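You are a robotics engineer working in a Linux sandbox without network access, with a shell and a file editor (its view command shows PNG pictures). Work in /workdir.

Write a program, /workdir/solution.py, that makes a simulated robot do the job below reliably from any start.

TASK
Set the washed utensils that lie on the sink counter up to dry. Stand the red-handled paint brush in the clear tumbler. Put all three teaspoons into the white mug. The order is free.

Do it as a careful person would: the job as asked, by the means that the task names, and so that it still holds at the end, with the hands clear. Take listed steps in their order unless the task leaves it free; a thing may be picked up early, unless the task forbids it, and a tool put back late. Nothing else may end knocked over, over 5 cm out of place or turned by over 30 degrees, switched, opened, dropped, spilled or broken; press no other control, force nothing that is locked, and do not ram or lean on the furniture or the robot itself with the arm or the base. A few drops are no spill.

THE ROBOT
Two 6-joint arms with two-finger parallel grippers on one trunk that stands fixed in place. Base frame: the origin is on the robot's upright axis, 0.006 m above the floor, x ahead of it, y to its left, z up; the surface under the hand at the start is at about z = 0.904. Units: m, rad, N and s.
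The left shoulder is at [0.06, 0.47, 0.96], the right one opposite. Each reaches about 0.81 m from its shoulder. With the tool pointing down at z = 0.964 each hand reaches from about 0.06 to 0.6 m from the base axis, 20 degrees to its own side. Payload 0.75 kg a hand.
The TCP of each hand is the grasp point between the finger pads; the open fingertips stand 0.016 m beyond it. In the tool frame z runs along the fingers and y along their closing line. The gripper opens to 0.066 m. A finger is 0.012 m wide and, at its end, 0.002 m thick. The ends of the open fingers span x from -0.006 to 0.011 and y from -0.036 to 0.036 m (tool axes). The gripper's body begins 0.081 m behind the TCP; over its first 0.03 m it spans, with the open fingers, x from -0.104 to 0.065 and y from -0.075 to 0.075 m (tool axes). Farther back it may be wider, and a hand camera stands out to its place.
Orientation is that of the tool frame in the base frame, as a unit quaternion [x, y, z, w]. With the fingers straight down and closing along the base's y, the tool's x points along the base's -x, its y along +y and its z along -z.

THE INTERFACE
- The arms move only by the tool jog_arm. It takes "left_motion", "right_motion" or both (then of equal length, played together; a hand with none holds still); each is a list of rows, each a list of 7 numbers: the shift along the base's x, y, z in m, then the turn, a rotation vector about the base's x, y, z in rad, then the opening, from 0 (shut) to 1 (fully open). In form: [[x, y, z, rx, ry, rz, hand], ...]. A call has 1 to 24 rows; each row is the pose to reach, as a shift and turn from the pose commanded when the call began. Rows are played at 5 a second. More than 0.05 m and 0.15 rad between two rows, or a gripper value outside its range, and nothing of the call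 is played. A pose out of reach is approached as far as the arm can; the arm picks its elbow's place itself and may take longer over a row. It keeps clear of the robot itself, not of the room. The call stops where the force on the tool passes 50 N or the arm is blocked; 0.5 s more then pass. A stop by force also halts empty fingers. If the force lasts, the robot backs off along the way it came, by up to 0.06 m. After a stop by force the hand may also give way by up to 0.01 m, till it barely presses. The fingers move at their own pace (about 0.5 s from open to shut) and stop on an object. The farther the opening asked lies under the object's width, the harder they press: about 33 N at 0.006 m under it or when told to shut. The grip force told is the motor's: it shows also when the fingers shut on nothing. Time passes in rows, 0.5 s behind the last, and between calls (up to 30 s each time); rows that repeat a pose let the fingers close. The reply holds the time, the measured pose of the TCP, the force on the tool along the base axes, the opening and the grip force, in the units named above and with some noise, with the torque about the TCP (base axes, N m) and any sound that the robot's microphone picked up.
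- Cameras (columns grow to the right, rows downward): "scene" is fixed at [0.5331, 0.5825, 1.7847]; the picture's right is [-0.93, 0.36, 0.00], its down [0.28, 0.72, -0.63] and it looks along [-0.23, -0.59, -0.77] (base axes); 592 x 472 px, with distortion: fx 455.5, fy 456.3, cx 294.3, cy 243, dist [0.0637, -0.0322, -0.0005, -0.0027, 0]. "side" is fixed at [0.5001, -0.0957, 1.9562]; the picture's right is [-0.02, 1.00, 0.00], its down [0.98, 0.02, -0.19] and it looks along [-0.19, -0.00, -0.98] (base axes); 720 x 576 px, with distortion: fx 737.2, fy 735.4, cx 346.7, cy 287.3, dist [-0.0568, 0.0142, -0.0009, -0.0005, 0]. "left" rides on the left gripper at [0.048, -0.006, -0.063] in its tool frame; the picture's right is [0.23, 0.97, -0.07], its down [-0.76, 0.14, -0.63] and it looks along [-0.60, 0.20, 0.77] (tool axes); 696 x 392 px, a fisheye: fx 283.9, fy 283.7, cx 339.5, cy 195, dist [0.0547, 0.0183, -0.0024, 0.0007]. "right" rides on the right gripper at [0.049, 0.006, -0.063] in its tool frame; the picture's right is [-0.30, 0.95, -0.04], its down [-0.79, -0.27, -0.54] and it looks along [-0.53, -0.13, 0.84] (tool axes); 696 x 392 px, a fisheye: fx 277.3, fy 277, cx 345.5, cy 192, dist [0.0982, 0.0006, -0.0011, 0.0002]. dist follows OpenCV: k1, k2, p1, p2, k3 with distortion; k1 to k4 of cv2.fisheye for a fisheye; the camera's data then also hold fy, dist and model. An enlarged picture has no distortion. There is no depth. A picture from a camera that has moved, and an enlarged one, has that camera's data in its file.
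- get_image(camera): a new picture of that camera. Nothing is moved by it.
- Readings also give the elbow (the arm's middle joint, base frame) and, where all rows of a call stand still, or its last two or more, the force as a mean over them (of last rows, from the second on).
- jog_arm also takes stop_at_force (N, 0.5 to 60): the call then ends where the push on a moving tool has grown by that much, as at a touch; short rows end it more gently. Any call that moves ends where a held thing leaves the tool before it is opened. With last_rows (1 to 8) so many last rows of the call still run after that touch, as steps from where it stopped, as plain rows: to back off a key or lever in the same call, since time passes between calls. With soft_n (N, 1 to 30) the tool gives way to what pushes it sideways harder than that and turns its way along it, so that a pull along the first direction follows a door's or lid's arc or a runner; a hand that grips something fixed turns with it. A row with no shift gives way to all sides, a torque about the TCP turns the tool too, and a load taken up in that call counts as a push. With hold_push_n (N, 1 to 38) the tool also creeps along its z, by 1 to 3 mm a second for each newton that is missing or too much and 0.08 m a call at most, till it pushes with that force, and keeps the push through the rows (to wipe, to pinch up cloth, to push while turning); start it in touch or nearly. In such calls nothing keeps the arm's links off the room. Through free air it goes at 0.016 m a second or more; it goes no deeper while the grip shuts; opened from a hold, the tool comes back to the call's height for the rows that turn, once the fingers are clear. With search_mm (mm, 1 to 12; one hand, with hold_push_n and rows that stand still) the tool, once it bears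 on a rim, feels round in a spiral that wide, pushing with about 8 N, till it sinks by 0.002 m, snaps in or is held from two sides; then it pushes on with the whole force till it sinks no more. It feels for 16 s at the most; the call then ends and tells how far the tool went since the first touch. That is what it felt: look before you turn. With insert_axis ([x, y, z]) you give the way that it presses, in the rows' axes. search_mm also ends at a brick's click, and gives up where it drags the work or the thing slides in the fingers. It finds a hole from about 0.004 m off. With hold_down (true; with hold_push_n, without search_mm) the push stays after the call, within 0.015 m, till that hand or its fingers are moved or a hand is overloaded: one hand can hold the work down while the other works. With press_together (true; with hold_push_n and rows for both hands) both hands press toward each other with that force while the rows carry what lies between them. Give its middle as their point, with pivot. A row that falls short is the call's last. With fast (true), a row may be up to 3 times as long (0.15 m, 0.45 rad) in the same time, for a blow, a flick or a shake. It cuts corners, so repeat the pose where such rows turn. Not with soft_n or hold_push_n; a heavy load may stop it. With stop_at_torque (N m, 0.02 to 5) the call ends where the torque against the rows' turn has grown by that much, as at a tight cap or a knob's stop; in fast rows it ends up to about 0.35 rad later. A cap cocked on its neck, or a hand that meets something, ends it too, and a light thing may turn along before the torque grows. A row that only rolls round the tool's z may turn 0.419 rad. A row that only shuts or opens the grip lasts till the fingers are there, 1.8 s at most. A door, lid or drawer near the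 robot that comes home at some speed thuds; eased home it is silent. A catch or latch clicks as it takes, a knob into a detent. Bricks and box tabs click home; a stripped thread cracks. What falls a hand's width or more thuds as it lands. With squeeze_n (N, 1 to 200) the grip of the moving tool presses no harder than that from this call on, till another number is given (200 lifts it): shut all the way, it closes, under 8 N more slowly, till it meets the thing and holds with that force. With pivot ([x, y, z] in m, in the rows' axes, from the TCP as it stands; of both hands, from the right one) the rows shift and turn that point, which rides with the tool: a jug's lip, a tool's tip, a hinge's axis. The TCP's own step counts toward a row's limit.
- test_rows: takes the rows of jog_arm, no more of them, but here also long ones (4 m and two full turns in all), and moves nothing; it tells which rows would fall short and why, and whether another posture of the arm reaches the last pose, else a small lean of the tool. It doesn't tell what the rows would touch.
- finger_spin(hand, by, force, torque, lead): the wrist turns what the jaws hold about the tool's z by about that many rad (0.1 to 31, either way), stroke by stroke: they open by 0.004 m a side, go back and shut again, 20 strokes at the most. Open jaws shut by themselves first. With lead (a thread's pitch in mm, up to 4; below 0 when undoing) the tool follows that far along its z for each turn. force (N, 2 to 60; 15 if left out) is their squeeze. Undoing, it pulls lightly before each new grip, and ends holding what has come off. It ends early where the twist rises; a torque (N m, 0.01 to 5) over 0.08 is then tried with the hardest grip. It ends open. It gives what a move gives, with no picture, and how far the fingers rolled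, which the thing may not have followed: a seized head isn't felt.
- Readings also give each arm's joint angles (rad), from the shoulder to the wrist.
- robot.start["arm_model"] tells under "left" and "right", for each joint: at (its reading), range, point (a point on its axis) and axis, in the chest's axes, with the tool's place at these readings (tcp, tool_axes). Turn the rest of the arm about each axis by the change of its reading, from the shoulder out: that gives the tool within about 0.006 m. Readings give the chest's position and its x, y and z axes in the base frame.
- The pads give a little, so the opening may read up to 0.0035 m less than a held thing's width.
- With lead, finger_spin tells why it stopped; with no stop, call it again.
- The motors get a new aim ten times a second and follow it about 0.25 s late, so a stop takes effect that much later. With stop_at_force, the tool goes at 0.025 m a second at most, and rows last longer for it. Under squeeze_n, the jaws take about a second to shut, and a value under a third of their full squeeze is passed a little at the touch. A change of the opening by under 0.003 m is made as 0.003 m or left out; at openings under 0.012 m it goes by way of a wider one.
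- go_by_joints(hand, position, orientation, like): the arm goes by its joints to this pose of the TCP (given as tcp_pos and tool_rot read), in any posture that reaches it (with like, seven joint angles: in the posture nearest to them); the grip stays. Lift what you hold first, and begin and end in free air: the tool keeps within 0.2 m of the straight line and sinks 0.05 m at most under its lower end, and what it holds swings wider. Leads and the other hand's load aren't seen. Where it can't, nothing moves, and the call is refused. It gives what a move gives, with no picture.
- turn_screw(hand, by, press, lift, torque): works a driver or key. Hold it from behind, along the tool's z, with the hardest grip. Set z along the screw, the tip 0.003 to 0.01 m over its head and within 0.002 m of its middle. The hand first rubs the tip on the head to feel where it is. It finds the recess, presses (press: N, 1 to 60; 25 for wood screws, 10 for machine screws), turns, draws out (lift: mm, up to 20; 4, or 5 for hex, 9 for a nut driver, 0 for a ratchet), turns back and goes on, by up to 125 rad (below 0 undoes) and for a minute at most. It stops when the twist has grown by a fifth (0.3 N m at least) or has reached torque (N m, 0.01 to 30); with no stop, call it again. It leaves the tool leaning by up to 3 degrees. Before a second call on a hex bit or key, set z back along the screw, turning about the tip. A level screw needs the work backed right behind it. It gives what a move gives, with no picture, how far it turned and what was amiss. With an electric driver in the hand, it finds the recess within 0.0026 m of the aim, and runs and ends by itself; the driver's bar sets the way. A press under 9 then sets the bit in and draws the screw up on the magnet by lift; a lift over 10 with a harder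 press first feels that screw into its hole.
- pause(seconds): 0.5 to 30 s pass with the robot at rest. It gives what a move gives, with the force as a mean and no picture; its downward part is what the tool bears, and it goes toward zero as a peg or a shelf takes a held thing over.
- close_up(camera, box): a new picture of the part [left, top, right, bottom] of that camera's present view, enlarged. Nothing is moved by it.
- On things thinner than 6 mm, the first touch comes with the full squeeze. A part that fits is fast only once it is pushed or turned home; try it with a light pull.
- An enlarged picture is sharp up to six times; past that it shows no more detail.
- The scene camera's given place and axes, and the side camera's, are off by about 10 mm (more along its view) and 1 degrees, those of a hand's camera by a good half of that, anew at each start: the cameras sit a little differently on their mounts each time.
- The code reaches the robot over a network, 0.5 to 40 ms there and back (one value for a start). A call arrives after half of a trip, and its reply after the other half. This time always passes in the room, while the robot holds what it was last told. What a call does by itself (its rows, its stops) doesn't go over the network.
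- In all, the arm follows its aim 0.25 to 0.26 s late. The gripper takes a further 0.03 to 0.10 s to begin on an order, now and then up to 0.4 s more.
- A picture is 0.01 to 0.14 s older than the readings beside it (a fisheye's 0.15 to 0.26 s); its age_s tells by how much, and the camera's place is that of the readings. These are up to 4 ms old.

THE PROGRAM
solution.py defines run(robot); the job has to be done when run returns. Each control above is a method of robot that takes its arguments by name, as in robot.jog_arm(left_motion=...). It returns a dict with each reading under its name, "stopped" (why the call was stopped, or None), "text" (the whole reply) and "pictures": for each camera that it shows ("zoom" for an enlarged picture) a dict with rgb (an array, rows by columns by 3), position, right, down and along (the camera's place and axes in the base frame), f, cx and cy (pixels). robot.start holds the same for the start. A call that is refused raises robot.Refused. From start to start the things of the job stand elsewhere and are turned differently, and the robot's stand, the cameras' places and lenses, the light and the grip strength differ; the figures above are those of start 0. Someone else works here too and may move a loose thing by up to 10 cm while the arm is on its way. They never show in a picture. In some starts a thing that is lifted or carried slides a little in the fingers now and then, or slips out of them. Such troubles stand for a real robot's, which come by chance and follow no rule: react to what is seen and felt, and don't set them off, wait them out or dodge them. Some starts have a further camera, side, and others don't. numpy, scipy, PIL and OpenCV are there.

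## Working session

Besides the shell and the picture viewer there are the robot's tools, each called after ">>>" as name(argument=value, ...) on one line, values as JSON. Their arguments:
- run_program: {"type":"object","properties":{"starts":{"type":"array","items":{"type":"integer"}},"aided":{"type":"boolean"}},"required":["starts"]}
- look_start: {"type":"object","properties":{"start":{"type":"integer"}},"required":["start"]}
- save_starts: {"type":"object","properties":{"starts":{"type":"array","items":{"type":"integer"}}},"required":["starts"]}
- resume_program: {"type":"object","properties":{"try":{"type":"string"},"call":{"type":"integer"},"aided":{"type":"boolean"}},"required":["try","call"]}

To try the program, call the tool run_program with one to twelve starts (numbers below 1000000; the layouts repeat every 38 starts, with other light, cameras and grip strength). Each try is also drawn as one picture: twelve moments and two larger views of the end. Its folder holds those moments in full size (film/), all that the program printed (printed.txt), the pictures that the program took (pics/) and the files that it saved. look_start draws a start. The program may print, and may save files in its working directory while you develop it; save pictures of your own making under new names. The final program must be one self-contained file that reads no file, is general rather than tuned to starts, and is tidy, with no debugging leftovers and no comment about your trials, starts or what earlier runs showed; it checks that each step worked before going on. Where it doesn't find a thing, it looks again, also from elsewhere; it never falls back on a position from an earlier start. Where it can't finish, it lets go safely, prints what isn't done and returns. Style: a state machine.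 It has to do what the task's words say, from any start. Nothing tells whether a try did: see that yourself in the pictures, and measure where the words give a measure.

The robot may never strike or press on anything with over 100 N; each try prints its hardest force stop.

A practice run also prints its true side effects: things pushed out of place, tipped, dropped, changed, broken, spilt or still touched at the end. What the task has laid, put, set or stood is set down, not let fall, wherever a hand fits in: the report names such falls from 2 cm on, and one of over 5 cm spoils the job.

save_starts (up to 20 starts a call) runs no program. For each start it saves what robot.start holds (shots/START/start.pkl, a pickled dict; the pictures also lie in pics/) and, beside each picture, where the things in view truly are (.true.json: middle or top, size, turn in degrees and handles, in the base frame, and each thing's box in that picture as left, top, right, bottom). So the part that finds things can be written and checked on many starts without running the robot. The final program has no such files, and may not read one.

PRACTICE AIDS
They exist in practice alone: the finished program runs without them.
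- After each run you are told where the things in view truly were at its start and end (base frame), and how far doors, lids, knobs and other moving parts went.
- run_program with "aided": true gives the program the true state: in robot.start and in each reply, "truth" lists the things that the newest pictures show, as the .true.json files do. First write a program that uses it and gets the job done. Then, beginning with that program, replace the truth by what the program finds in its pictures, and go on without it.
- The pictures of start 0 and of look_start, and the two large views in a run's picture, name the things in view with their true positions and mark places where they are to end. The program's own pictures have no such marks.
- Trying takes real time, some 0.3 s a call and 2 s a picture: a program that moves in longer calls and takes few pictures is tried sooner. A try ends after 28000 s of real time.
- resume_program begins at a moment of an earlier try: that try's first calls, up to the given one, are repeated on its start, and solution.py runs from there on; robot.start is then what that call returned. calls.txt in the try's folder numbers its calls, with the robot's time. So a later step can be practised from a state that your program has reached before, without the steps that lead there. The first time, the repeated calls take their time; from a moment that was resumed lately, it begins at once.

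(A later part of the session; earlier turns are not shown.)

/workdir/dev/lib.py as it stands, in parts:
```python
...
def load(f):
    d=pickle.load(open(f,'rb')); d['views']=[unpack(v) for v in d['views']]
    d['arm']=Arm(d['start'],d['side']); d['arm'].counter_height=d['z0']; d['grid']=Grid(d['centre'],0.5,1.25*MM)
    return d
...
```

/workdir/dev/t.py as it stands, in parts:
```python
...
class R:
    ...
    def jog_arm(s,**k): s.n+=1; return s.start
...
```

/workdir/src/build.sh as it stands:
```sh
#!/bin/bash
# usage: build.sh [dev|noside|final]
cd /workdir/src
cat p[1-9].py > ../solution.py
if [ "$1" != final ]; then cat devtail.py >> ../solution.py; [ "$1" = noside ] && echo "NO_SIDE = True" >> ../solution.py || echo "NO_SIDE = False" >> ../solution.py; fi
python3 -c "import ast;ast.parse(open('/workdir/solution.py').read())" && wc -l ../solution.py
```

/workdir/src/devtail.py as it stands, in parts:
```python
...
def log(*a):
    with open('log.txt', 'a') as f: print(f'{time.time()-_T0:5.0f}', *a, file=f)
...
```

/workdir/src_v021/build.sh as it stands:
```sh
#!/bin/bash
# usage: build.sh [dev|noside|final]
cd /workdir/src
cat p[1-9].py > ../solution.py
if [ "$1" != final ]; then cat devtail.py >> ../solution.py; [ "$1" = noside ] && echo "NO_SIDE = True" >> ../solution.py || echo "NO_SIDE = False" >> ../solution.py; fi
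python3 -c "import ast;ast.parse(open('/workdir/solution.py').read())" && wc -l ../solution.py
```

View /tmp/a.jpg

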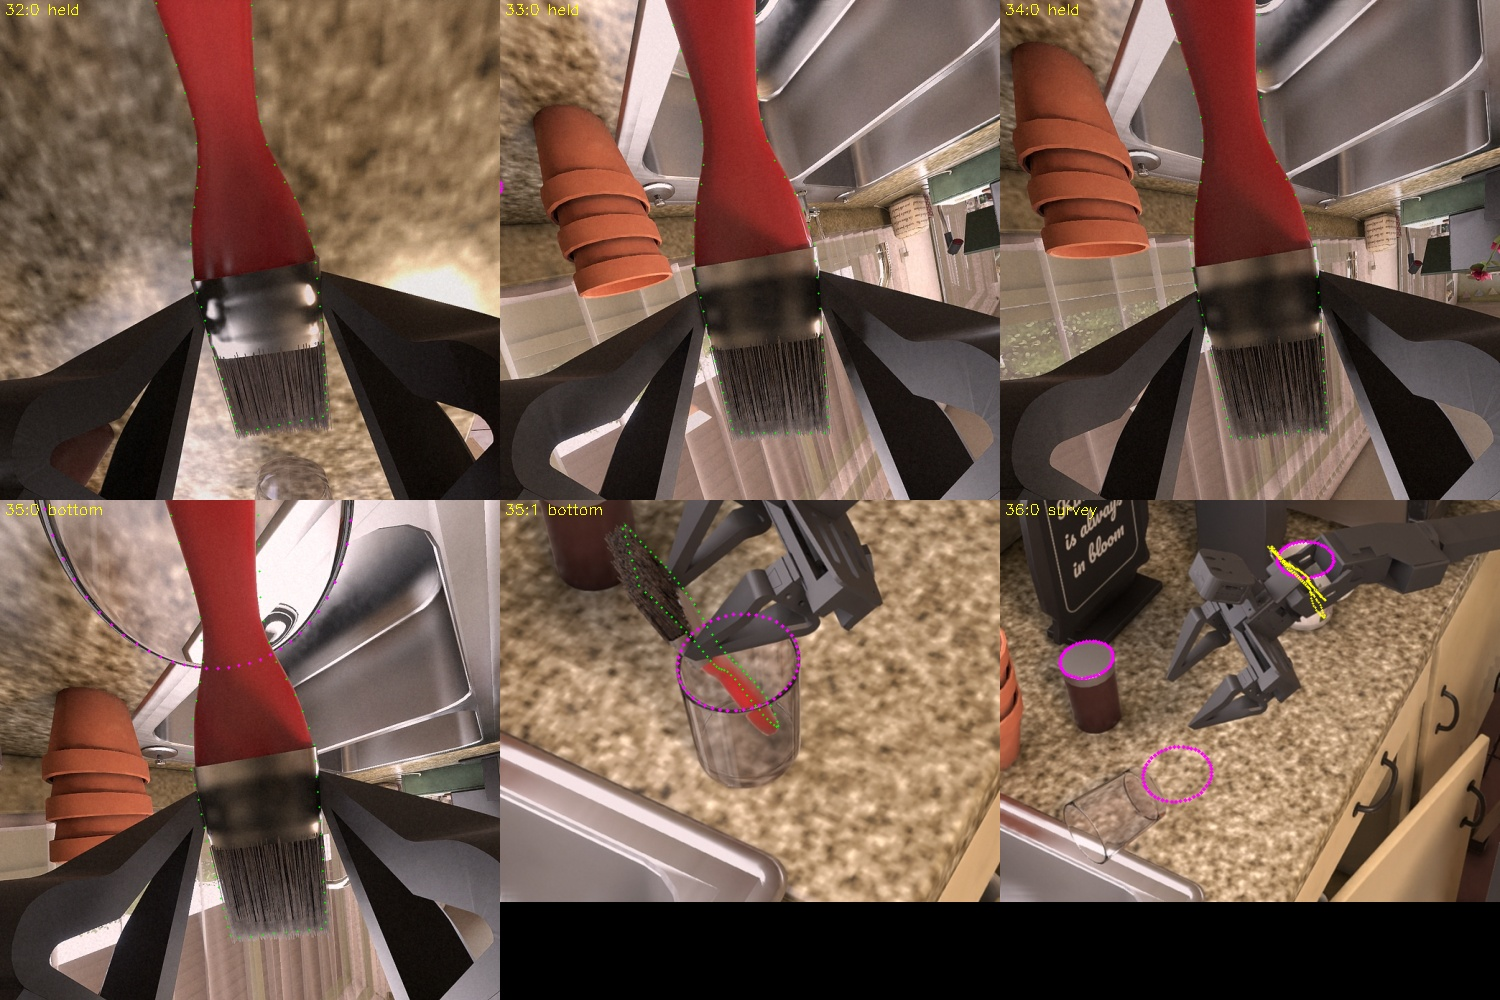

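```bash
cd /workdir; cat src/p3.py
```

```text
# ---------------------------------------------------------------- the things

@dataclass(frozen=True)
class Grip:
    at: float           # place along the utensil
    top: float          # how high the utensil is there
    cost: float         # how ill it suits putting the utensil into its vessel


@dataclass(frozen=True)
class Goal:
    utensil: str
    count: int
    vessel: str
    floor: float        # height of the vessel's inner bottom
    lower_end: int      # the end that goes in: 1 for the head, -1 for the handle
    stances: tuple      # lean, distance of the lower end from the axis against that lean, and cost


SPOONS_IN_MUG = Goal("teaspoon", 3, "mug", 0.007, 1, (
    (0.45, 0.02, 0.0), (0.3, 0.02, 0.3), (0.15, 0.02, 0.9), (0.03, 0.02, 2.5), (-0.25, -0.005, 6.0)))
BRUSH_IN_TUMBLER = Goal("paint brush", 1, "tumbler", 0.014, -1, (
    (0.48, 0.017, 0.0), (0.35, 0.014, 0.6), (0.2, 0.008, 1.8)))
GOALS = (SPOONS_IN_MUG, BRUSH_IN_TUMBLER)


class Shape:
    """A kind of utensil as it lies, with x from its handle to its head. The profile is given in mm."""

    def __init__(self, goal, along, half_width, height, neck, supports, size_spread, grips):
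        self.goal, self.size_spread, self.grips = goal, size_spread, grips
        self.profile = MM * np.array([along, half_width, height], float)
        side = self.profile.T
        ring = np.vstack([side, side[::-1] * [1, -1, 1], side[:1]])
        run = np.r_[0, np.cumsum(length(np.diff(ring, axis=0)))]
        self.points = np.stack([np.interp(np.linspace(0, run[-1], 81), run, column) for column in ring.T], -1)
        self.handle, self.head = self.points[self.points[:, 0] < neck * MM], self.points[self.points[:, 0] > neck * MM]
        self.supports = MM * vector(supports, 0, 0)
        self.tip = vector(goal.lower_end * side[-1, 0], 0, min(self.section(goal.lower_end)[1], 0.008))

    def section(self, at):
        """Width and height at a place along the utensil."""
        return 2 * np.interp(at, *self.profile[:2]), np.interp(at, *self.profile[::2])


SPOON = Shape(
    SPOONS_IN_MUG,
    along=[-70, -66, -56, -44, -30, -15, 0, 10, 18, 23, 26, 29, 33, 39, 46, 54, 61, 66, 70],
    half_width=[1.2, 4.3, 4.1, 3.9, 3.6, 2.7, 1.9, 1.7, 1.6, 2.9, 4.5, 8, 11.5, 13.8, 14.2, 13.2, 10.5, 7.5, 1.5],
    height=[1.5, 2, 2.5, 3, 4.7, 8, 11.5, 13, 13.5, 12, 10, 9.5, 9, 9, 9, 9.5, 9.7, 9.5, 9.5],
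    neck=22, supports=[-68, 42, 50], size_spread=0.0,
    grips=[Grip(-0.03, 0.005, 0.5), Grip(-0.022, 0.0065, 0.0), Grip(-0.012, 0.0087, 0.0), Grip(-0.005, 0.0103, 3.0)])

SPOON_FACE_DOWN = Shape(
    SPOONS_IN_MUG, *SPOON.profile[:2] / MM, height=15.5 - [0.078, 0, 1] @ SPOON.profile / MM,
    neck=22, supports=[18, 68], size_spread=0.0,
    grips=[Grip(-0.03, 0.0135, 0.5), Grip(-0.022, 0.011, 0.0), Grip(-0.012, 0.008, 0.0), Grip(-0.005, 0.006, 3.0)])

BRUSH = Shape(
    BRUSH_IN_TUMBLER,
    along=[-103, -100, -92, -75, -55, -28, -15, 0, 13, 48, 100, 103],
    half_width=[2, 7, 12, 14, 12.5, 9.5, 11.5, 19, 23, 23.5, 24, 22],
    height=[12, 12, 12, 12, 12, 12, 12, 12, 13, 14, 12, 11],
    neck=13, supports=[-95, 45, 100], size_spread=0.08,
    grips=[Grip(0.028, 0.015, 0.0), Grip(-0.028, 0.0145, 2.5)])


@dataclass(eq=False)
class Utensil:
    """A utensil; the pose of one that is held is given in the tool frame."""
    shape: Shape
    pose: np.ndarray
    size: float = 1.0

    @property
    def goal(self):
        return self.shape.goal

    @property
    def points(self):
        return self.outlines(self.pose)

    @property
    def body(self):
        """The outline, filled with points."""
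        return place(self.pose, np.vstack([self.shape.points * [1, part, 1] for part in (1, 0.6, 0.2)]) * self.size)

    @property
    def tip(self):
        """The end that goes into the vessel."""
        return place(self.pose, self.shape.tip[None] * self.size)[0]

    def outlines(self, poses):
        return place(poses, self.shape.points * self.size)


@dataclass(eq=False)
class Vessel:
    """An upright round thing, given by the middle line of its rim: x, y, height and radius."""
    name: str
    rim: np.ndarray
    seen_by: set        # the cameras from which the room doesn't hide it

    @property
    def centre(self):
        return vector(*self.rim[:2], 0.0)

    @property
    def height(self):
        return self.rim[2]

    @property
    def radius(self):
        return self.rim[3]


CIRCLE = compass(np.linspace(0, 2 * np.pi, 49))
YAWS = np.radians(np.arange(0, 360, 6))


def rim_lines(trials):
    """Circles from rows of x, y, height and radius."""
    return trials[..., None, :3] + trials[..., None, 3:] * CIRCLE


# ---------------------------------------------------------------- finding things

def sample(image, pixels):
    return cv2.remap(image, pixels, None, cv2.INTER_LINEAR)


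def outline_score(views, lines):
    """How well each polyline follows edges in the views: about 0 by chance, 1 at the best."""
    total, seen = 0.0, 0.0
    for view in views:
        pixels = view.project(lines)
        middle, (dx, dy) = (pixels[:, 1:] + pixels[:, :-1]) / 2, np.moveaxis(np.diff(pixels, axis=1), -1, 0)
        edges = sample(view.edges, middle)
        along = (edges[..., 0] * (dx * dx - dy * dy) + edges[..., 1] * 2 * dx * dy) / (dx * dx + dy * dy + 1e-6)
        total, seen = total + along.mean(1), seen + sample(view.clear, middle).mean(1)
    return total / np.maximum(seen, 0.4 * len(views))


def fit_outline(views, lines, start, spread, draws=100):
    """Searches around the start for the values whose outline fits best; gives them and their score."""
    random, best = np.random.default_rng(0), np.asarray(start, float)
    for shrink in 0.55 ** np.arange(5):
        trials = np.vstack([best, best + shrink * random.uniform(-1, 1, (draws * len(best), len(best))) * spread])
        scores = outline_score(views, lines(trials))
        best = trials[scores.argmax()]
    return best, scores.max()


def fit_lying(views, utensil, reach):
    def poses(trials):
        return utensil.pose @ frame(vector(trials[..., 0], trials[..., 1], 0), turn("z", trials[..., 2]))

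    def lines(trials):
        return place(poses(trials), utensil.shape.points * trials[:, 3, None, None])

    best, score = fit_outline(views, lines, [0, 0, 0, utensil.size], [reach, reach, 0.08, utensil.shape.size_spread])
    return Utensil(utensil.shape, poses(best), best[3]), score


def aligned(view, line):
    """The view, shifted by the few millimetres that make the line fit it best."""
    shift, _ = fit_outline([view], lambda trials: line + trials[:, None] @ view.pose[:3, :2].T, [0, 0], 0.004)
    twin = copy(view)
    twin.pose = view.pose @ frame([*-shift, 0])
    return twin


def fit_held(views, tool, held, may_have_rolled):
    """The utensil as it now sits in the fingers, and its score in the hand camera's view, which comes first."""
    at = np.linalg.inv(held.pose)[0] @ [0.003, 0, 0.01, 1] + np.array([-0.006, 0.006])
    ends = place(held.pose, vector(at, 0, held.shape.section(at)[1]))
    pads = frame(ends.mean(0), turn("y", np.arctan2(ends[0, 2] - ends[1, 2], ends[1, 0] - ends[0, 0])))

    def poses(trials):
        axes = turn("y", trials[..., 4]) @ turn("z", trials[..., 5]) @ turn("x", trials[..., 3])
        return pads @ frame(trials[..., :3], axes) @ np.linalg.inv(pads) @ held.pose

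    def lines(trials):
        return held.outlines(tool @ poses(trials))

    def refined(guess, bonus):
        near, _ = fit_outline(soft, lines, guess, [0.003, 0.001, 0.002, 0.15, 0.06, 0.03], 40)
        sharp = views[:1] + [aligned(view, lines(near)) for view in views[1:]]
        best, score = fit_outline(sharp, lines, near, [0.002, 0.001, 0.001, 0.1, 0.04, 0.02], 60)
        rating = score + bonus - (best[0] / 0.1) ** 2
        return rating, replace(held, pose=poses(best)), outline_score(views[:1], lines(best)[None])[0]

    soft = [view.softened() for view in views]
    fits = [refined(np.zeros(6), 0.04)]
    for roll in (0, 1.5, -1.5) if may_have_rolled else (0,):
        rough, _ = fit_outline(soft, lines, [0, 0, 0, roll, 0, 0], [0.018, 0.001, 0.002, 0.3, 0.5, 0.08], 200)
        fits.append(refined(rough, 0.0))
    return max(fits, key=lambda fit: fit[0])[1:]


def leaning(utensil, tips, way, lean, spin):
    """Poses of the utensil standing on these tips: leaning that way, and spun about its own length."""
    upright = turn("z", np.pi) @ turn("y", np.pi / 2) @ turn("z", np.pi * (utensil.goal.lower_end < 0))
    axes = turn("z", way) @ turn("y", lean) @ turn("z", spin) @ upright
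    return frame(tips, axes) @ frame(-utensil.shape.tip * utensil.size)


def may_lean(utensil, pose, vessel):
    """Points that a utensil may come to fill after it is let go at this pose in the vessel."""
    way = bearing(-utensil.goal.lower_end * pose[:3, 0]) + np.linspace(-0.4, 0.4, 5)[:, None]
    offset = np.array([0.015, 0.03])
    tips = vessel.centre + utensil.goal.floor * UP - offset[:, None] * compass(way)
    lean = np.arctan2(vessel.radius - 0.005 + offset, vessel.height - utensil.goal.floor)
    return utensil.outlines(leaning(utensil, tips, way, lean, 0.0)).reshape(-1, 3)


def over_the_wall(view, vessel):
    """The view without what the vessel's near wall hides, unless that is of glass."""
    twin, rim = copy(view), rim_lines(vessel.rim)
    if vessel.name != "tumbler":
        twin.hide(np.vstack([rim, rim * [1, 1, 0]]), rim if view.pose[2, 3] > vessel.height else None)
    return twin


def find_standing(views, vessel, utensil):
    """The utensils like this one that stand on the vessel's bottom and lean on its rim."""
    def poses(trials):
        tips = vessel.centre + trials[..., :3]
        along = unit(vessel.rim[:3] + vector(trials[..., 3], trials[..., 4], 0) - tips)
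        return leaning(utensil, tips, bearing(along), np.arccos(along[..., 2]), trials[..., 5])

    def lines(trials):
        return utensil.outlines(poses(trials))

    views = [over_the_wall(view, vessel) for view in views]
    way, aside, out, rise, inset, spin = np.random.default_rng(0).uniform(
        [0, -1, 0.01, 0, 0, -1], [2 * np.pi, 1, 0.03, 0.01, 0.014, 1], (12000, 6)).T
    trials = np.c_[(utensil.goal.floor + rise)[:, None] * UP - out[:, None] * compass(way + aside**3),
                   (vessel.radius - inset)[:, None] * compass(way)[:, :2], np.pi * spin**3]
    rough_lines, found = lines(trials)[:, ::2], []
    for _ in range(utensil.goal.count):
        likeliest = np.argsort(outline_score([view.softened() for view in views], rough_lines))[-8:]
        best, score = max((fit_outline(views, lines, guess, [0.005, 0.005, 0.004, 0.003, 0.003, 0.4], 60)
                           for guess in trials[likeliest]), key=lambda fit: fit[1])
        if score < 0.32:
            break
        found.append(replace(utensil, pose=poses(best)))
        for view in views:
            unexplained = cv2.polylines(np.ones_like(view.clear), [np.round(view.project(lines(best))).astype(np.int32)],
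                                        True, 0, 5)
            view.edges = view.edges * unexplained[..., None]
    return found


def peaks(image, apart, least, most):
    """Row and column of the highest local maxima."""
    found = np.argwhere((image == ndimage.maximum_filter(image, apart)) & (image > least))
    return found[np.argsort(-image[tuple(found.T)])][:most]


class EdgeMap:
    """The edges that the views have in common, layer by layer above the counter."""

    def __init__(self, views, grid):
        self.views, self.grid, self.layers = views, grid, {}

    def layer(self, height):
        if height not in self.layers:
            seen = [view.covers(self.grid, height)[..., None] for view in self.views]
            edges = [edge_field(view.flat(view.rgb, self.grid, height)) for view in self.views]
            mean = sum(e * s for e, s in zip(edges, seen)) / (sum(seen) + 1)
            self.layers[height] = mean - blur(mean, 0.02 / self.grid.cell)
        return self.layers[height]

    def scan(self, line, height):
        """The score of a level outline with its origin at each cell."""
        half = int(np.abs(line[:, :2]).max() / self.grid.cell) + 1
        columns, rows = np.round((line[1:, :2] + line[:-1, :2]) / 2 / self.grid.cell).astype(int).T + half
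        angles = 2 * bearing(np.diff(line, axis=0))
        score = 0.0
        for channel, weights in enumerate((np.cos(angles), np.sin(angles))):
            kernel = np.zeros((2 * half + 1, 2 * half + 1), np.float32)
            np.add.at(kernel, (rows, columns), weights / len(weights))
            score = score + cv2.filter2D(self.layer(height)[..., channel], -1, kernel)
        return score


def contrast(image, line, cell):
    """At each cell: the image's mean inside an outline, less its mean in a band around it."""
    band = int(0.012 / cell)
    half = int(np.abs(line[:, :2]).max() / cell) + band + 1
    inside = np.zeros((2 * half + 1, 2 * half + 1), np.float32)
    cv2.fillPoly(inside, [np.round(line[:, :2] / cell + half).astype(np.int32)], 1.0)
    around = cv2.dilate(inside, disc(band)) - cv2.dilate(inside, disc(band // 3))
    return cv2.filter2D(image, -1, inside / inside.sum() - around / around.sum())


def redness(rgb):
    """Near 1 for a pure red, 0 for terracotta and everything paler."""
    red, green, blue = np.moveaxis(rgb.astype(np.float32), -1, 0)
    return np.clip((red - 2.0 * green + 0.5 * np.minimum(blue, green)) / (red + 30) * 2 - 0.2, 0, 1)


def rim_shift(views, vessel, reach):
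    """How far the vessel stands from its supposed place; None if the views show that it isn't within reach of it."""
    shifts, missed = [], False
    for view in views:
        in_sight = sample(view.clear, view.project(rim_lines(vessel.rim))[None]).mean()
        if view.camera in vessel.seen_by and in_sight > 0.35 and unit(view.pose[:3, 3] - vessel.rim[:3])[2] > 0.3:
            rim, score = fit_outline([view], rim_lines, vessel.rim, [reach, reach, 0, 0.001], int(12000 * reach))
            log('   rim', vessel.name, view.camera, f'{score:.2f} {in_sight:.2f}', ((rim - vessel.rim)[:2] * 1e3).round())
            if score > 0.5:
                shifts.append((rim - vessel.rim)[:3] * (in_sight > 0.55))
            missed |= in_sight > 0.5
    if shifts:
        return np.median(shifts, 0)
    return None if missed else np.zeros(3)


def red_spots(views):
    """Rough places of what looks like the brush's handle, the likeliest first."""
    grid, votes = Grid([0.45, 0.0], 0.9, 0.005), 0.0
    for view in views:
        red = view.flat(redness(view.rgb), grid) * view.covers(grid)
        score = np.max([contrast(red, BRUSH.handle @ turn("z", yaw).T, grid.cell) for yaw in YAWS[::3]], 0)
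        votes = votes + blur(cv2.dilate(score, disc(8)), 6)
    return [grid.points(cell[::-1]) for cell in peaks(votes, 80, 0.03, 3)]
```

```bash
cd /workdir; cat > solution.py <<'E'
import numpy as np
def show(r,tag):
    T=r.get('truth') or []
    if isinstance(T,dict): T=[t for v in T.values() for t in v]
    seen=set()
    for t in T:
        n=t.get('name') or t.get('thing')
        if n in('tumbler','paint brush') and n not in seen:
            seen.add(n); print(tag,r.get('clock'),{k:v for k,v in t.items() if k not in('box',)})
def run(robot):
    show(robot.get_image(camera='scene'),'before')
    for o in (0.051,0.0545,0.061):
        r=robot.jog_arm(right_motion=[[0,0,0,0,0,0,o/0.066]])
        print(r['right_opening'],[l for l in r['text'].split('\n') if 'sound' in l])
        show(robot.get_image(camera='scene'),o)
E
```

```text
(no output)
```

>>> resume_program(try="024_start62", call=313, aided=true)

```text
start 62: the program ran to its end; ended at 553 s after 7 calls; force stops 0; side effects: glass tipped; glass was pushed out of place; picture: runs/025_start62/film.png
truly, at the start (base frame, m): teaspoon middle [0.505, -0.14, 0.923], turned 48.0 degrees; transfer-wrapped mug middle [0.494, -0.36, 0.963], turned -157.0 degrees; teaspoon middle [0.57, -0.164, 0.923], turned -110.0 degrees; teaspoon middle [0.642, -0.239, 0.923], turned 93.0 degrees; paint brush middle [0.407, -0.2, 0.924], turned 84.0 degrees; tumbler middle [0.522, 0.018, 0.959], turned -72.0 degrees; tall steel canister lid middle [0.643, -0.459, 1.202], turned -173.0 degrees; paper towel roll middle [0.457, -0.623, 1.357], turned 173.0 degrees; tall steel canister middle [0.643, -0.459, 1.064], turned -173.0 degrees
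truly, at the end (base frame, m): teaspoon middle [0.524, -0.356, 0.98], turned -123.0 degrees; transfer-wrapped mug middle [0.494, -0.368, 0.963], turned -154.0 degrees; teaspoon middle [0.521, -0.362, 0.978], turned -143.0 degrees; teaspoon middle [0.515, -0.348, 0.981], turned -167.0 degrees; paint brush middle [0.776, 0.234, 0.754], turned -154.0 degrees; tumbler middle [0.563, 0.068, 0.953], turned 0.0 degrees; jar of cloves middle [0.689, -0.088, 0.967], turned 175.0 degrees; terracotta pot middle [0.782, 0.007, 1.046], turned 178.0 degrees; terracotta pot middle [0.782, 0.007, 1.004], turned 178.0 degrees; terracotta pot middle [0.782, 0.007, 0.961], turned 178.0 degrees; chalkboard sign middle [0.771, -0.263, 1.082], turned -98.0 degrees; spoon drawer middle [0.54, -0.23, 0.761], slid to 0.0 (shut 0.0, open 0.351); plug middle [0.915, 0.114, 0.932], turned -97.0 degrees
truly, parts that move: spoon drawer slides from 0 (shut) to 351 (open) mm: 0 at the start, 0 to 0 on the way, 0 at the end; microwave door turns from 0 (shut) to 100 (open) degrees: 0 at the start, 0 to 0 on the way, 0 at the end; microwave turntable turns from 0 (shut) to 90 (open) degrees: 0 at the start, 0 to 0 on the way, 0 at the end
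before None {'name': 'paint brush', 'centre': [0.534, 0.036, 1.033], 'size': [0.207, 0.048, 0.016], 'yaw': 49.0, 'tilt': 69, 'foot_top_z': [0.933, 1.133], 'handles': [[0.52, 0.02, 0.976]]}
before None {'name': 'tumbler', 'centre': [0.522, 0.018, 0.959], 'size': [0.075, 0.073, 0.086], 'yaw': -72.0, 'tilt': 0, 'foot_top_z': [0.916, 1.003]}
0.0514 []
0.051 None {'name': 'paint brush', 'centre': [0.663, 0.24, 0.845], 'size': [0.207, 0.048, 0.016], 'yaw': 157.0, 'tilt': 85, 'foot_top_z': [0.745, 0.945], 'handles': [[0.694, 0.226, 0.896]]}
0.051 None {'name': 'tumbler', 'centre': [0.555, 0.091, 0.955], 'size': [0.075, 0.073, 0.086], 'yaw': -11.0, 'tilt': 91, 'foot_top_z': [0.916, 0.994]}
0.0544 []
0.0545 None {'name': 'paint brush', 'centre': [0.776, 0.234, 0.754], 'size': [0.207, 0.048, 0.016], 'yaw': -154.0, 'tilt': 0, 'foot_top_z': [0.746, 0.762], 'handles': [[0.83, 0.261, 0.753]]}
0.0545 None {'name': 'tumbler', 'centre': [0.563, 0.068, 0.953], 'size': [0.075, 0.073, 0.086], 'yaw': 0.0, 'tilt': 84, 'foot_top_z': [0.899, 1.007]}
0.0614 []
0.061 None {'name': 'paint brush', 'centre': [0.776, 0.234, 0.754], 'size': [0.207, 0.048, 0.016], 'yaw': -154.0, 'tilt': 0, 'foot_top_z': [0.746, 0.762], 'handles': [[0.83, 0.261, 0.753]]}
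0.061 None {'name': 'tumbler', 'centre': [0.563, 0.068, 0.953], 'size': [0.075, 0.073, 0.086], 'yaw': 0.0, 'tilt': 84, 'foot_top_z': [0.899, 1.007]}
```

```bash
cd /workdir; cat > dev/lean.py <<'E'
import numpy as np
def things(r):
    T=r.get('truth') or []
    if isinstance(T,dict): T=[t for v in T.values() for t in v]
    return {t['name']:t for t in T}
def show(robot,tag):
    T=things(robot.get_image(camera='scene')); b,t=T['paint brush'],T['tumbler']
    y,e=np.radians([b['yaw'],b['tilt']]); d=np.array([np.cos(e)*np.cos(y),np.cos(e)*np.sin(y),np.sin(e)])
    tip=np.array(b['centre'])-0.1035*d; w=np.array([np.cos(y),np.sin(y),0])
    print(tag,'lean',90-b['tilt'],'yaw',b['yaw'],'tip off %.1f side %.1f'%((tip-t['centre'])@w*1e3,(tip-t['centre'])@np.cross([0,0,1],w)*1e3),'mid off %.1f'%((np.array(b['centre'])-t['centre'])@w*1e3),'foot',round(b['foot_top_z'][0]-0.916,3),'| glass',t['centre'],t['tilt'])
    return d,w
def run(robot):
    d,w=show(robot,'before'); a=np.cross([0,0,1],w)
    for along,dz,deg in STEPS:
        n=6; rows=[[*((along*w+[0,0,dz])*1e-3*k/n),*(a*np.radians(deg)*k/n),0] for k in range(1,n+1)]
        robot.jog_arm(right_motion=rows,pivot=list(-0.1315*d))
        d,_=show(robot,str((along,dz,deg)))
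    for o in (0.051,0.061):
        robot.jog_arm(right_motion=[[0,0,0,0,0,0,o/0.066]])
        show(robot,o)
E
(cat dev/lean.py; echo 'STEPS=[(-4,-2,6),(-1,-2,3),(0,0,2),(0,0,2)]') > solution.py
```

```text
(no output)
```

>>> resume_program(try="024_start62", call=313, aided=true)

```text
start 62: the program ran to its end; ended at 558 s after 13 calls; force stops 0; side effects: the hand isn't clear of paint brush; picture: runs/026_start62/film.png
truly, at the start (base frame, m): teaspoon middle [0.505, -0.14, 0.923], turned 48.0 degrees; transfer-wrapped mug middle [0.494, -0.36, 0.963], turned -157.0 degrees; teaspoon middle [0.57, -0.164, 0.923], turned -110.0 degrees; teaspoon middle [0.642, -0.239, 0.923], turned 93.0 degrees; paint brush middle [0.407, -0.2, 0.924], turned 84.0 degrees; tumbler middle [0.522, 0.018, 0.959], turned -72.0 degrees; tall steel canister lid middle [0.643, -0.459, 1.202], turned -173.0 degrees; paper towel roll middle [0.457, -0.623, 1.357], turned 173.0 degrees; tall steel canister middle [0.643, -0.459, 1.064], turned -173.0 degrees
truly, at the end (base frame, m): teaspoon middle [0.524, -0.356, 0.98], turned -123.0 degrees; transfer-wrapped mug middle [0.494, -0.368, 0.963], turned -154.0 degrees; teaspoon middle [0.521, -0.362, 0.978], turned -143.0 degrees; teaspoon middle [0.515, -0.348, 0.981], turned -167.0 degrees; paint brush middle [0.531, 0.032, 1.014], turned 46.0 degrees; tumbler middle [0.508, 0.007, 0.959], turned -71.0 degrees; jar of cloves middle [0.689, -0.088, 0.967], turned 175.0 degrees; terracotta pot middle [0.782, 0.007, 1.046], turned 178.0 degrees; terracotta pot middle [0.782, 0.007, 1.004], turned 178.0 degrees; terracotta pot middle [0.782, 0.007, 0.961], turned 178.0 degrees; chalkboard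 sign middle [0.771, -0.263, 1.082], turned -98.0 degrees; spoon drawer middle [0.54, -0.23, 0.761], slid to 0.0 (shut 0.0, open 0.351); plug middle [0.915, 0.114, 0.932], turned -97.0 degrees
truly, parts that move: spoon drawer slides from 0 (shut) to 351 (open) mm: 0 at the start, 0 to 0 on the way, 0 at the end
before lean 21 yaw 49.0 tip off -15.6 side 2.8 mid off 21.5 foot 0.017 | glass [0.522, 0.018, 0.959] 0
(-4, -2, 6) lean 26 yaw 48.0 tip off -20.5 side 2.2 mid off 24.9 foot 0.016 | glass [0.522, 0.018, 0.959] 0
(-1, -2, 3) lean 35 yaw 47.0 tip off -28.1 side 3.2 mid off 31.2 foot 0.019 | glass [0.513, 0.011, 0.959] 0
(0, 0, 2) lean 36 yaw 47.0 tip off -27.5 side 2.4 mid off 33.3 foot 0.01 | glass [0.511, 0.01, 0.96] 1
(0, 0, 2) lean 36 yaw 47.0 tip off -27.5 side 1.0 mid off 33.3 foot 0.017 | glass [0.508, 0.007, 0.959] 0
0.051 lean 36 yaw 46.0 tip off -26.9 side 0.8 mid off 34.0 foot 0.009 | glass [0.508, 0.007, 0.959] 0
0.061 lean 36 yaw 46.0 tip off -26.9 side 0.8 mid off 34.0 foot 0.009 | glass [0.508, 0.007, 0.959] 0
```

```bash
cd /workdir; (cat dev/lean.py; echo 'STEPS=[(-2,-1,7)]') > solution.py
```

```text
(no output)
```

>>> resume_program(try="024_start62", call=313, aided=true)

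```text
start 62: the program ran to its end; ended at 554 s after 7 calls; force stops 0; side effects: glass was pushed out of place; picture: runs/027_start62/film.png
truly, at the start (base frame, m): teaspoon middle [0.505, -0.14, 0.923], turned 48.0 degrees; transfer-wrapped mug middle [0.494, -0.36, 0.963], turned -157.0 degrees; teaspoon middle [0.57, -0.164, 0.923], turned -110.0 degrees; teaspoon middle [0.642, -0.239, 0.923], turned 93.0 degrees; paint brush middle [0.407, -0.2, 0.924], turned 84.0 degrees; tumbler middle [0.522, 0.018, 0.959], turned -72.0 degrees; tall steel canister lid middle [0.643, -0.459, 1.202], turned -173.0 degrees; paper towel roll middle [0.457, -0.623, 1.357], turned 173.0 degrees; tall steel canister middle [0.643, -0.459, 1.064], turned -173.0 degrees
truly, at the end (base frame, m): teaspoon middle [0.524, -0.356, 0.98], turned -123.0 degrees; transfer-wrapped mug middle [0.494, -0.368, 0.963], turned -154.0 degrees; teaspoon middle [0.521, -0.362, 0.978], turned -143.0 degrees; teaspoon middle [0.515, -0.348, 0.981], turned -167.0 degrees; paint brush middle [0.654, 0.345, 0.753], turned -168.0 degrees; tumbler middle [0.616, 0.276, 0.79], turned -2.0 degrees; jar of cloves middle [0.689, -0.088, 0.967], turned 175.0 degrees; terracotta pot middle [0.782, 0.007, 1.046], turned 178.0 degrees; terracotta pot middle [0.782, 0.007, 1.004], turned 178.0 degrees; terracotta pot middle [0.782, 0.007, 0.961], turned 178.0 degrees; chalkboard sign middle [0.771, -0.263, 1.082], turned -98.0 degrees; spoon drawer middle [0.54, -0.23, 0.761], slid to 0.0 (shut 0.0, open 0.351); plug middle [0.915, 0.114, 0.932], turned -97.0 degrees
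truly, parts that move: spoon drawer slides from 0 (shut) to 351 (open) mm: 0 at the start, 0 to 0 on the way, 0 at the end
before lean 21 yaw 49.0 tip off -15.6 side 2.8 mid off 21.5 foot 0.017 | glass [0.522, 0.018, 0.959] 0
(-2, -1, 7) lean 26 yaw 48.0 tip off -19.7 side 2.9 mid off 25.6 foot 0.012 | glass [0.522, 0.018, 0.959] 0
0.051 lean -88 yaw -162.0 tip off -49.5 side -182.7 mid off -152.9 foot -0.173 | glass [0.561, 0.12, 0.952] 91
0.061 lean -89 yaw -168.0 tip off 52.0 side -59.6 mid off -51.5 foot -0.172 | glass [0.616, 0.276, 0.79] 1
```

```bash
cd /workdir; src/build.sh dev; cat > dev/t40.py <<'E'
import pickle,glob,sys,numpy as np,re,os
np.set_printoptions(precision=1,suppress=True,linewidth=200)
def things(d):
    T=d['truth'] or []
    if isinstance(T,dict): T=[t for v in T.values() for t in v]
    return {t['name']:t for t in T}
def geo(T):
    b,t=T['paint brush'],T['tumbler']
    y,e=np.radians([b['yaw'],b['tilt']]); d=np.array([np.cos(e)*np.cos(y),np.cos(e)*np.sin(y),np.sin(e)])
    h=np.array(b['centre'])-b['handles'][0]; h/=np.linalg.norm(h)
    if np.linalg.norm(h-d)>0.03: d=h
    L=b['size'][0]; tip=np.array(b['centre'])-L/2*d; w=d*[1,1,0]; w/=np.linalg.norm(w)
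    z0=t['foot_top_z'][0]; H=t['foot_top_z'][1]-z0
    off=(tip-t['centre'])@w; lean=np.arccos(d[2])
    return np.array([np.degrees(lean),off*1e3,(off+(z0+H-tip[2])*np.tan(lean))*1e3,(tip-t['centre'])@np.cross([0,0,1],w)*1e3,(tip[2]-z0)*1e3]),np.array(t['size'])*1e3,L*1e3,np.array(t['centre'])
rows=[]
for run in sorted(sum((glob.glob('/workdir/runs/'+a) for a in sys.argv[1:]),[])):
    fs=sorted(glob.glob(run+'/*.pkl')); bs=[i for i,f in enumerate(fs) if f.endswith(os.environ.get('K','bottom')+'.pkl')]
    if not bs: continue
    d=pickle.load(open(fs[bs[-1]],'rb'))
    if d['held'][0]!='paint brush' or bs[-1]+1>=len(fs): continue
    e=pickle.load(open([f for f in fs[bs[-1]+1:] if 'survey' in f][0],'rb'))
    c=[l for l in open(run+'/log.txt') if 'carry (' in l][-1]; plan=np.degrees(np.arccos(float(re.findall(r'[-\d.]+',c)[-1])))
    try: a,S,L,c0=geo(things(d))
    except Exception as x: continue
    try: b,_,_,c1=geo(things(e))
    except Exception as x: b=np.full(5,np.nan); c1=c0
    print(run.split('/')[-1].ljust(12),'plan %.0f'%plan,a,'rest',b,'size',S[[0,2]].round(),round(L),'rim',d['rim'][2:]*1e3,'%.0f'%(d['held'][2]*206),'moved %.0f'%(np.linalg.norm(c1-c0)*1e3))
    rows.append([a[0]-plan,*a[1:],*b,d['rim'][2]*1e3-S[2],d['rim'][3]*1e3-S[0]/2,d['held'][2]*206-L,b[1]+d['rim'][3]*1e3,d['rim'][3]*1e3-b[2]])
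print(np.nanmean(rows,0));print(np.nanstd(rows,0))
E
python3 dev/t40.py '01[5-9]_*' '02[0-4]_*' | sed -E 's/  +/ /g'
```

```text
1780 ../solution.py
015_start10 plan 28 [ 26. -15.8 19.7 -2.4 14.1] rest [ 36. -26.9 25.8 -1.7 14.5] size [76. 87.] 209 rim [86.8 36.3] 209 moved 1
015_start11 plan 28 [ 28. -17.3 20.3 -1.3 20.2] rest [ 36. -27.9 26.4 -1.3 16.2] size [79. 91.] 217 rim [89.4 38.5] 218 moved 1
015_start12 plan 20 [ 21. -16.4 9.3 -0.1 22.1] rest [ 36. -28.2 25.9 -0.7 14.4] size [78. 90.] 214 rim [89.5 37.6] 217 moved 1
015_start14 plan 28 [ 29. -20.5 15.3 -0.9 24.4] rest [ 36. -27.4 26.8 -0.8 14.4] size [78. 89.] 214 rim [88.9 37.6] 213 moved 0
015_start15 plan 20 [ 22. -18.7 8.6 1.3 22.4] rest [ 36. -27.7 26.6 1.7 15.2] size [79. 91.] 217 rim [91. 38.4] 216 moved 5
015_start4 plan 28 [ 29. -19.7 18.2 1.2 22.5] rest [ 36. -27.7 27. -1.5 15.6] size [79. 90.] 216 rim [89.3 38. ] 214 moved 52
015_start5 plan 28 [ 30. -24.9 10.1 0.7 25.4] rest [ 36. -26.8 25.3 0.2 14.3] size [75. 86.] 207 rim [87.2 37. ] 209 moved 1
015_start6 plan 20 [ 24. -24.3 5.7 -1.7 21.7] rest [ 36. -28.7 25.2 -0.6 14.8] size [77. 89.] 213 rim [87.8 37.6] 216 moved 6
015_start9 plan 28 [ 27. -15.6 19.8 2.5 19.6] rest [ 36. -28.3 25.3 1.4 15.2] size [77. 89.] 212 rim [87.6 36.9] 215 moved 1
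016_start16 plan 28 [ 27. -15.9 20.2 1.8 14.1] rest [ 36. -26.4 24.8 1.5 14.5] size [74. 85.] 204 rim [84.2 35.9] 204 moved 0
016_start17 plan 20 [ 22.2 -18.9 10. -2.6 20.1] rest [ 36. -29.2 26.2 -1.4 14.8] size [79. 91.] 218 rim [90.1 37.7] 220 moved 4
016_start18 plan 28 [ 28. -18.6 14.7 -0.2 22.4] rest [ 36. -26.6 24.3 -1.7 14.9] size [74. 85.] 203 rim [84.5 35.6] 206 moved 1
016_start20 plan 28 [ 30. -21.3 17.8 -0.4 21.3] rest [ 36. -28.4 25. 0.9 15.4] size [78. 90.] 214 rim [90.4 37.5] 217 moved 1
016_start21 plan 28 [ 28. -17.6 18. -0.1 19.1] rest [ 36. -27.5 25. 0.1 13.7] size [75. 86.] 206 rim [85. 36.1] 205 moved 0
016_start22 plan 28 [ 28. -20.2 19.5 3.2 13.4] rest [ 36. -28.3 25.3 0.7 14.2] size [77. 89.] 212 rim [88.1 37.2] 211 moved 1
016_start23 plan 20 [ 22. -19.7 6.1 2.8 24.2] rest [ 36. -27.5 25.1 -0. 15.6] size [77. 88.] 211 rim [88.2 36.8] 214 moved 1
016_start24 plan 28 [ 28.8 -18.4 17.2 -2.8 22.3] rest [ 36. -26.4 26.4 -1.7 14.3] size [75. 86.] 207 rim [85.6 35.9] 204 moved 1
016_start25 plan 28 [ 30.1 -20.2 16.9 1.2 24.8] rest [ 36. -27.9 26. -1. 14.8] size [77. 89.] 213 rim [89. 37.5] 220 moved 1
016_start4 plan 28 [ 29. -20.6 17.4 2.3 22.5] rest [ 36. -27.9 26.9 0.7 15.6] size [79. 90.] 216 rim [89.6 37.5] 216 moved 1
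018_start0 plan 28 [ 28. -20.7 13.8 -2.8 21.1] rest [ 36. -26.9 24.9 -1. 14.7] size [75. 86.] 206 rim [85.2 36.1] 208 moved 1
018_start27 plan 28 [ 30. -21.6 13.2 3.1 24.7] rest [ 36. -27.3 24. 0.9 14.5] size [74. 85.] 204 rim [85.4 36.1] 204 moved 3
018_start28 plan 28 [ 29. -20. 18.6 -0.3 19.4] rest [ 36. -27.5 26.7 0.8 14.4] size [78. 90.] 214 rim [88.4 37.3] 217 moved 2
018_start29 plan 28 [ 30. -21.9 17.7 2.1 21.5] rest [ 36. -28.6 25.5 1. 15.6] size [79. 90.] 216 rim [90.6 38.1] 218 moved 1
018_start31 plan 28 [ 26. -13.4 21.3 4.9 14.9] rest [ 35. -25.3 25. 3.2 14. ] size [74. 86.] 205 rim [85.4 36.2] 206 moved 4
018_start32 plan 28 [ 27. -17.2 20.2 -2.8 15.6] rest [ 36. -27.8 25.7 -2.3 15.2] size [77. 89.] 212 rim [87.6 37.2] 212 moved 0
018_start33 plan 28 [ 29. -21.9 15.6 1.2 21.3] rest [ 36. -27.4 26.1 -2.1 15.2] size [77. 89.] 212 rim [88.4 37.3] 213 moved 1
018_start34 plan 28 [ 27. -17.7 16.1 -0.1 22.7] rest [ 36. -27.6 25.9 0.7 15.4] size [78. 90.] 214 rim [88.5 37.4] 216 moved 0
018_start36 plan 28 [ 30. -20. 17.3 1.5 24.3] rest [ 36. -28. 25.5 0.4 15.4] size [78. 89.] 214 rim [89.7 37.7] 213 moved 0
018_start37 plan 28 [ 33. -27.3 10.6 1.2 27.6] rest [ 36. -26.4 25.5 0.3 14.7] size [75. 86.] 206 rim [84.2 35.8] 206 moved 1
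020_start51 plan 28 [ 27. -15.6 18.1 -1.6 21.9] rest [ 36. -26.8 26.7 -1.1 14.5] size [76. 87.] 209 rim [87. 36.5] 212 moved 1
020_start63 plan 28 [ 28. -17.8 16.2 -1.3 25. ] rest [ 36. -27.7 26.2 -1. 14.8] size [77. 89.] 213 rim [89. 37.5] 216 moved 0
021_start39 plan 28 [ 28. -20.8 14.8 2.8 23.1] rest [ 36. -27.8 25.9 0.6 16. ] size [78. 90.] 215 rim [90.5 37.9] 215 moved 1
021_start40 plan 28 [ 32. -25.8 15. 5.1 24.8] rest [ 36. -27.6 26.9 1.1 15. ] size [78. 90.] 215 rim [88.6 37.7] 214 moved 0
021_start41 plan 28 [ 29. -20.8 18. 1.4 20. ] rest [ 36. -27.8 26.6 0.5 15. ] size [78. 90.] 215 rim [89.3 37.4] 218 moved 7
021_start42 plan 28 [ 29. -25.1 12.3 -1.7 23.5] rest [ 36. -27.8 26.9 -1.7 15.6] size [79. 90.] 216 rim [89.7 37.6] 215 moved 0
021_start57 plan 28 [ 29. -18.8 18.4 0.3 21.9] rest [ 36. -27.6 26.3 -0.1 14.8] size [77. 89.] 213 rim [88. 37.2] 216 moved 3
021_start64 plan 28 [ 30. -19.7 12.5 4.3 29.2] rest [ 36. -26.9 24.6 2.3 14.1] size [75. 86.] 205 rim [85.9 35.7] 207 moved 0
021_start73 plan 28 [ 27. -17.7 16.6 0.5 22.7] rest [ 36. -28. 26.2 -0.2 15.4] size [78. 89.] 214 rim [88.4 37.1] 221 moved 0
024_start38 plan 28 [ 29. -21.7 13.8 -2. 21.9] rest [ 36. -26.9 24.9 -1. 14.7] size [75. 86.] 206 rim [85.7 36.2] 210 moved 1
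024_start39 plan 28 [ 27. -17.1 17.5 1.6 22.2] rest [ 36. -28.8 25. -0.9 16. ] size [78. 90.] 215 rim [90.9 37.9] 215 moved 0
024_start40 plan 28 [ 29. -19. 19.3 0.6 21. ] rest [ 36. -28.2 26.3 0. 15. ] size [78. 90.] 215 rim [90. 37.8] 217 moved 0
024_start45 plan 28 [ 28. -17.8 14.6 -1.3 23.9] rest [ 36. -27.1 24.9 -0.8 13.5] size [74. 85.] 204 rim [85.6 35.8] 208 moved 0
024_start46 plan 28 [ 28. -19. 18. -3.5 22.3] rest [ 36. -29.4 26.2 -0.8 15.4] size [80. 91.] 219 rim [90.5 38.7] 219 moved 1
024_start50 plan 20 [ 23. -19.7 8.1 2.4 23.5] rest [ 36. -27.9 26.3 1.3 14.4] size [78. 90.] 214 rim [89.6 38.2] 216 moved 4
024_start62 plan 20 [ 21. -15.6 9.9 2.8 20.4] rest [ 9.0e+01 1.6e+02 3.9e+18 -3.3e+01 -1.6e+02] size [75. 86.] 207 rim [86.5 36.7] 206 moved 70
024_start74 plan 28 [ 30. -24.8 13.1 0.4 23.3] rest [ 36. -28.4 25. 0.3 15.4] size [78. 89.] 214 rim [87.8 37.6] 214 moved 0
[ 1.3e+00 -2.0e+01 1.5e+01 5.1e-01 2.2e+01 3.7e+01 -2.3e+01 8.5e+16 -8.3e-01 1.1e+01 -4.2e-01 -1.3e+00 1.3e+00 1.4e+01 -8.5e+16]
[1.4e+00 2.9e+00 4.0e+00 2.1e+00 3.2e+00 7.9e+00 2.8e+01 5.7e+17 5.0e+00 2.5e+01 7.2e-01 3.3e-01 2.1e+00 2.8e+01 5.7e+17]
```

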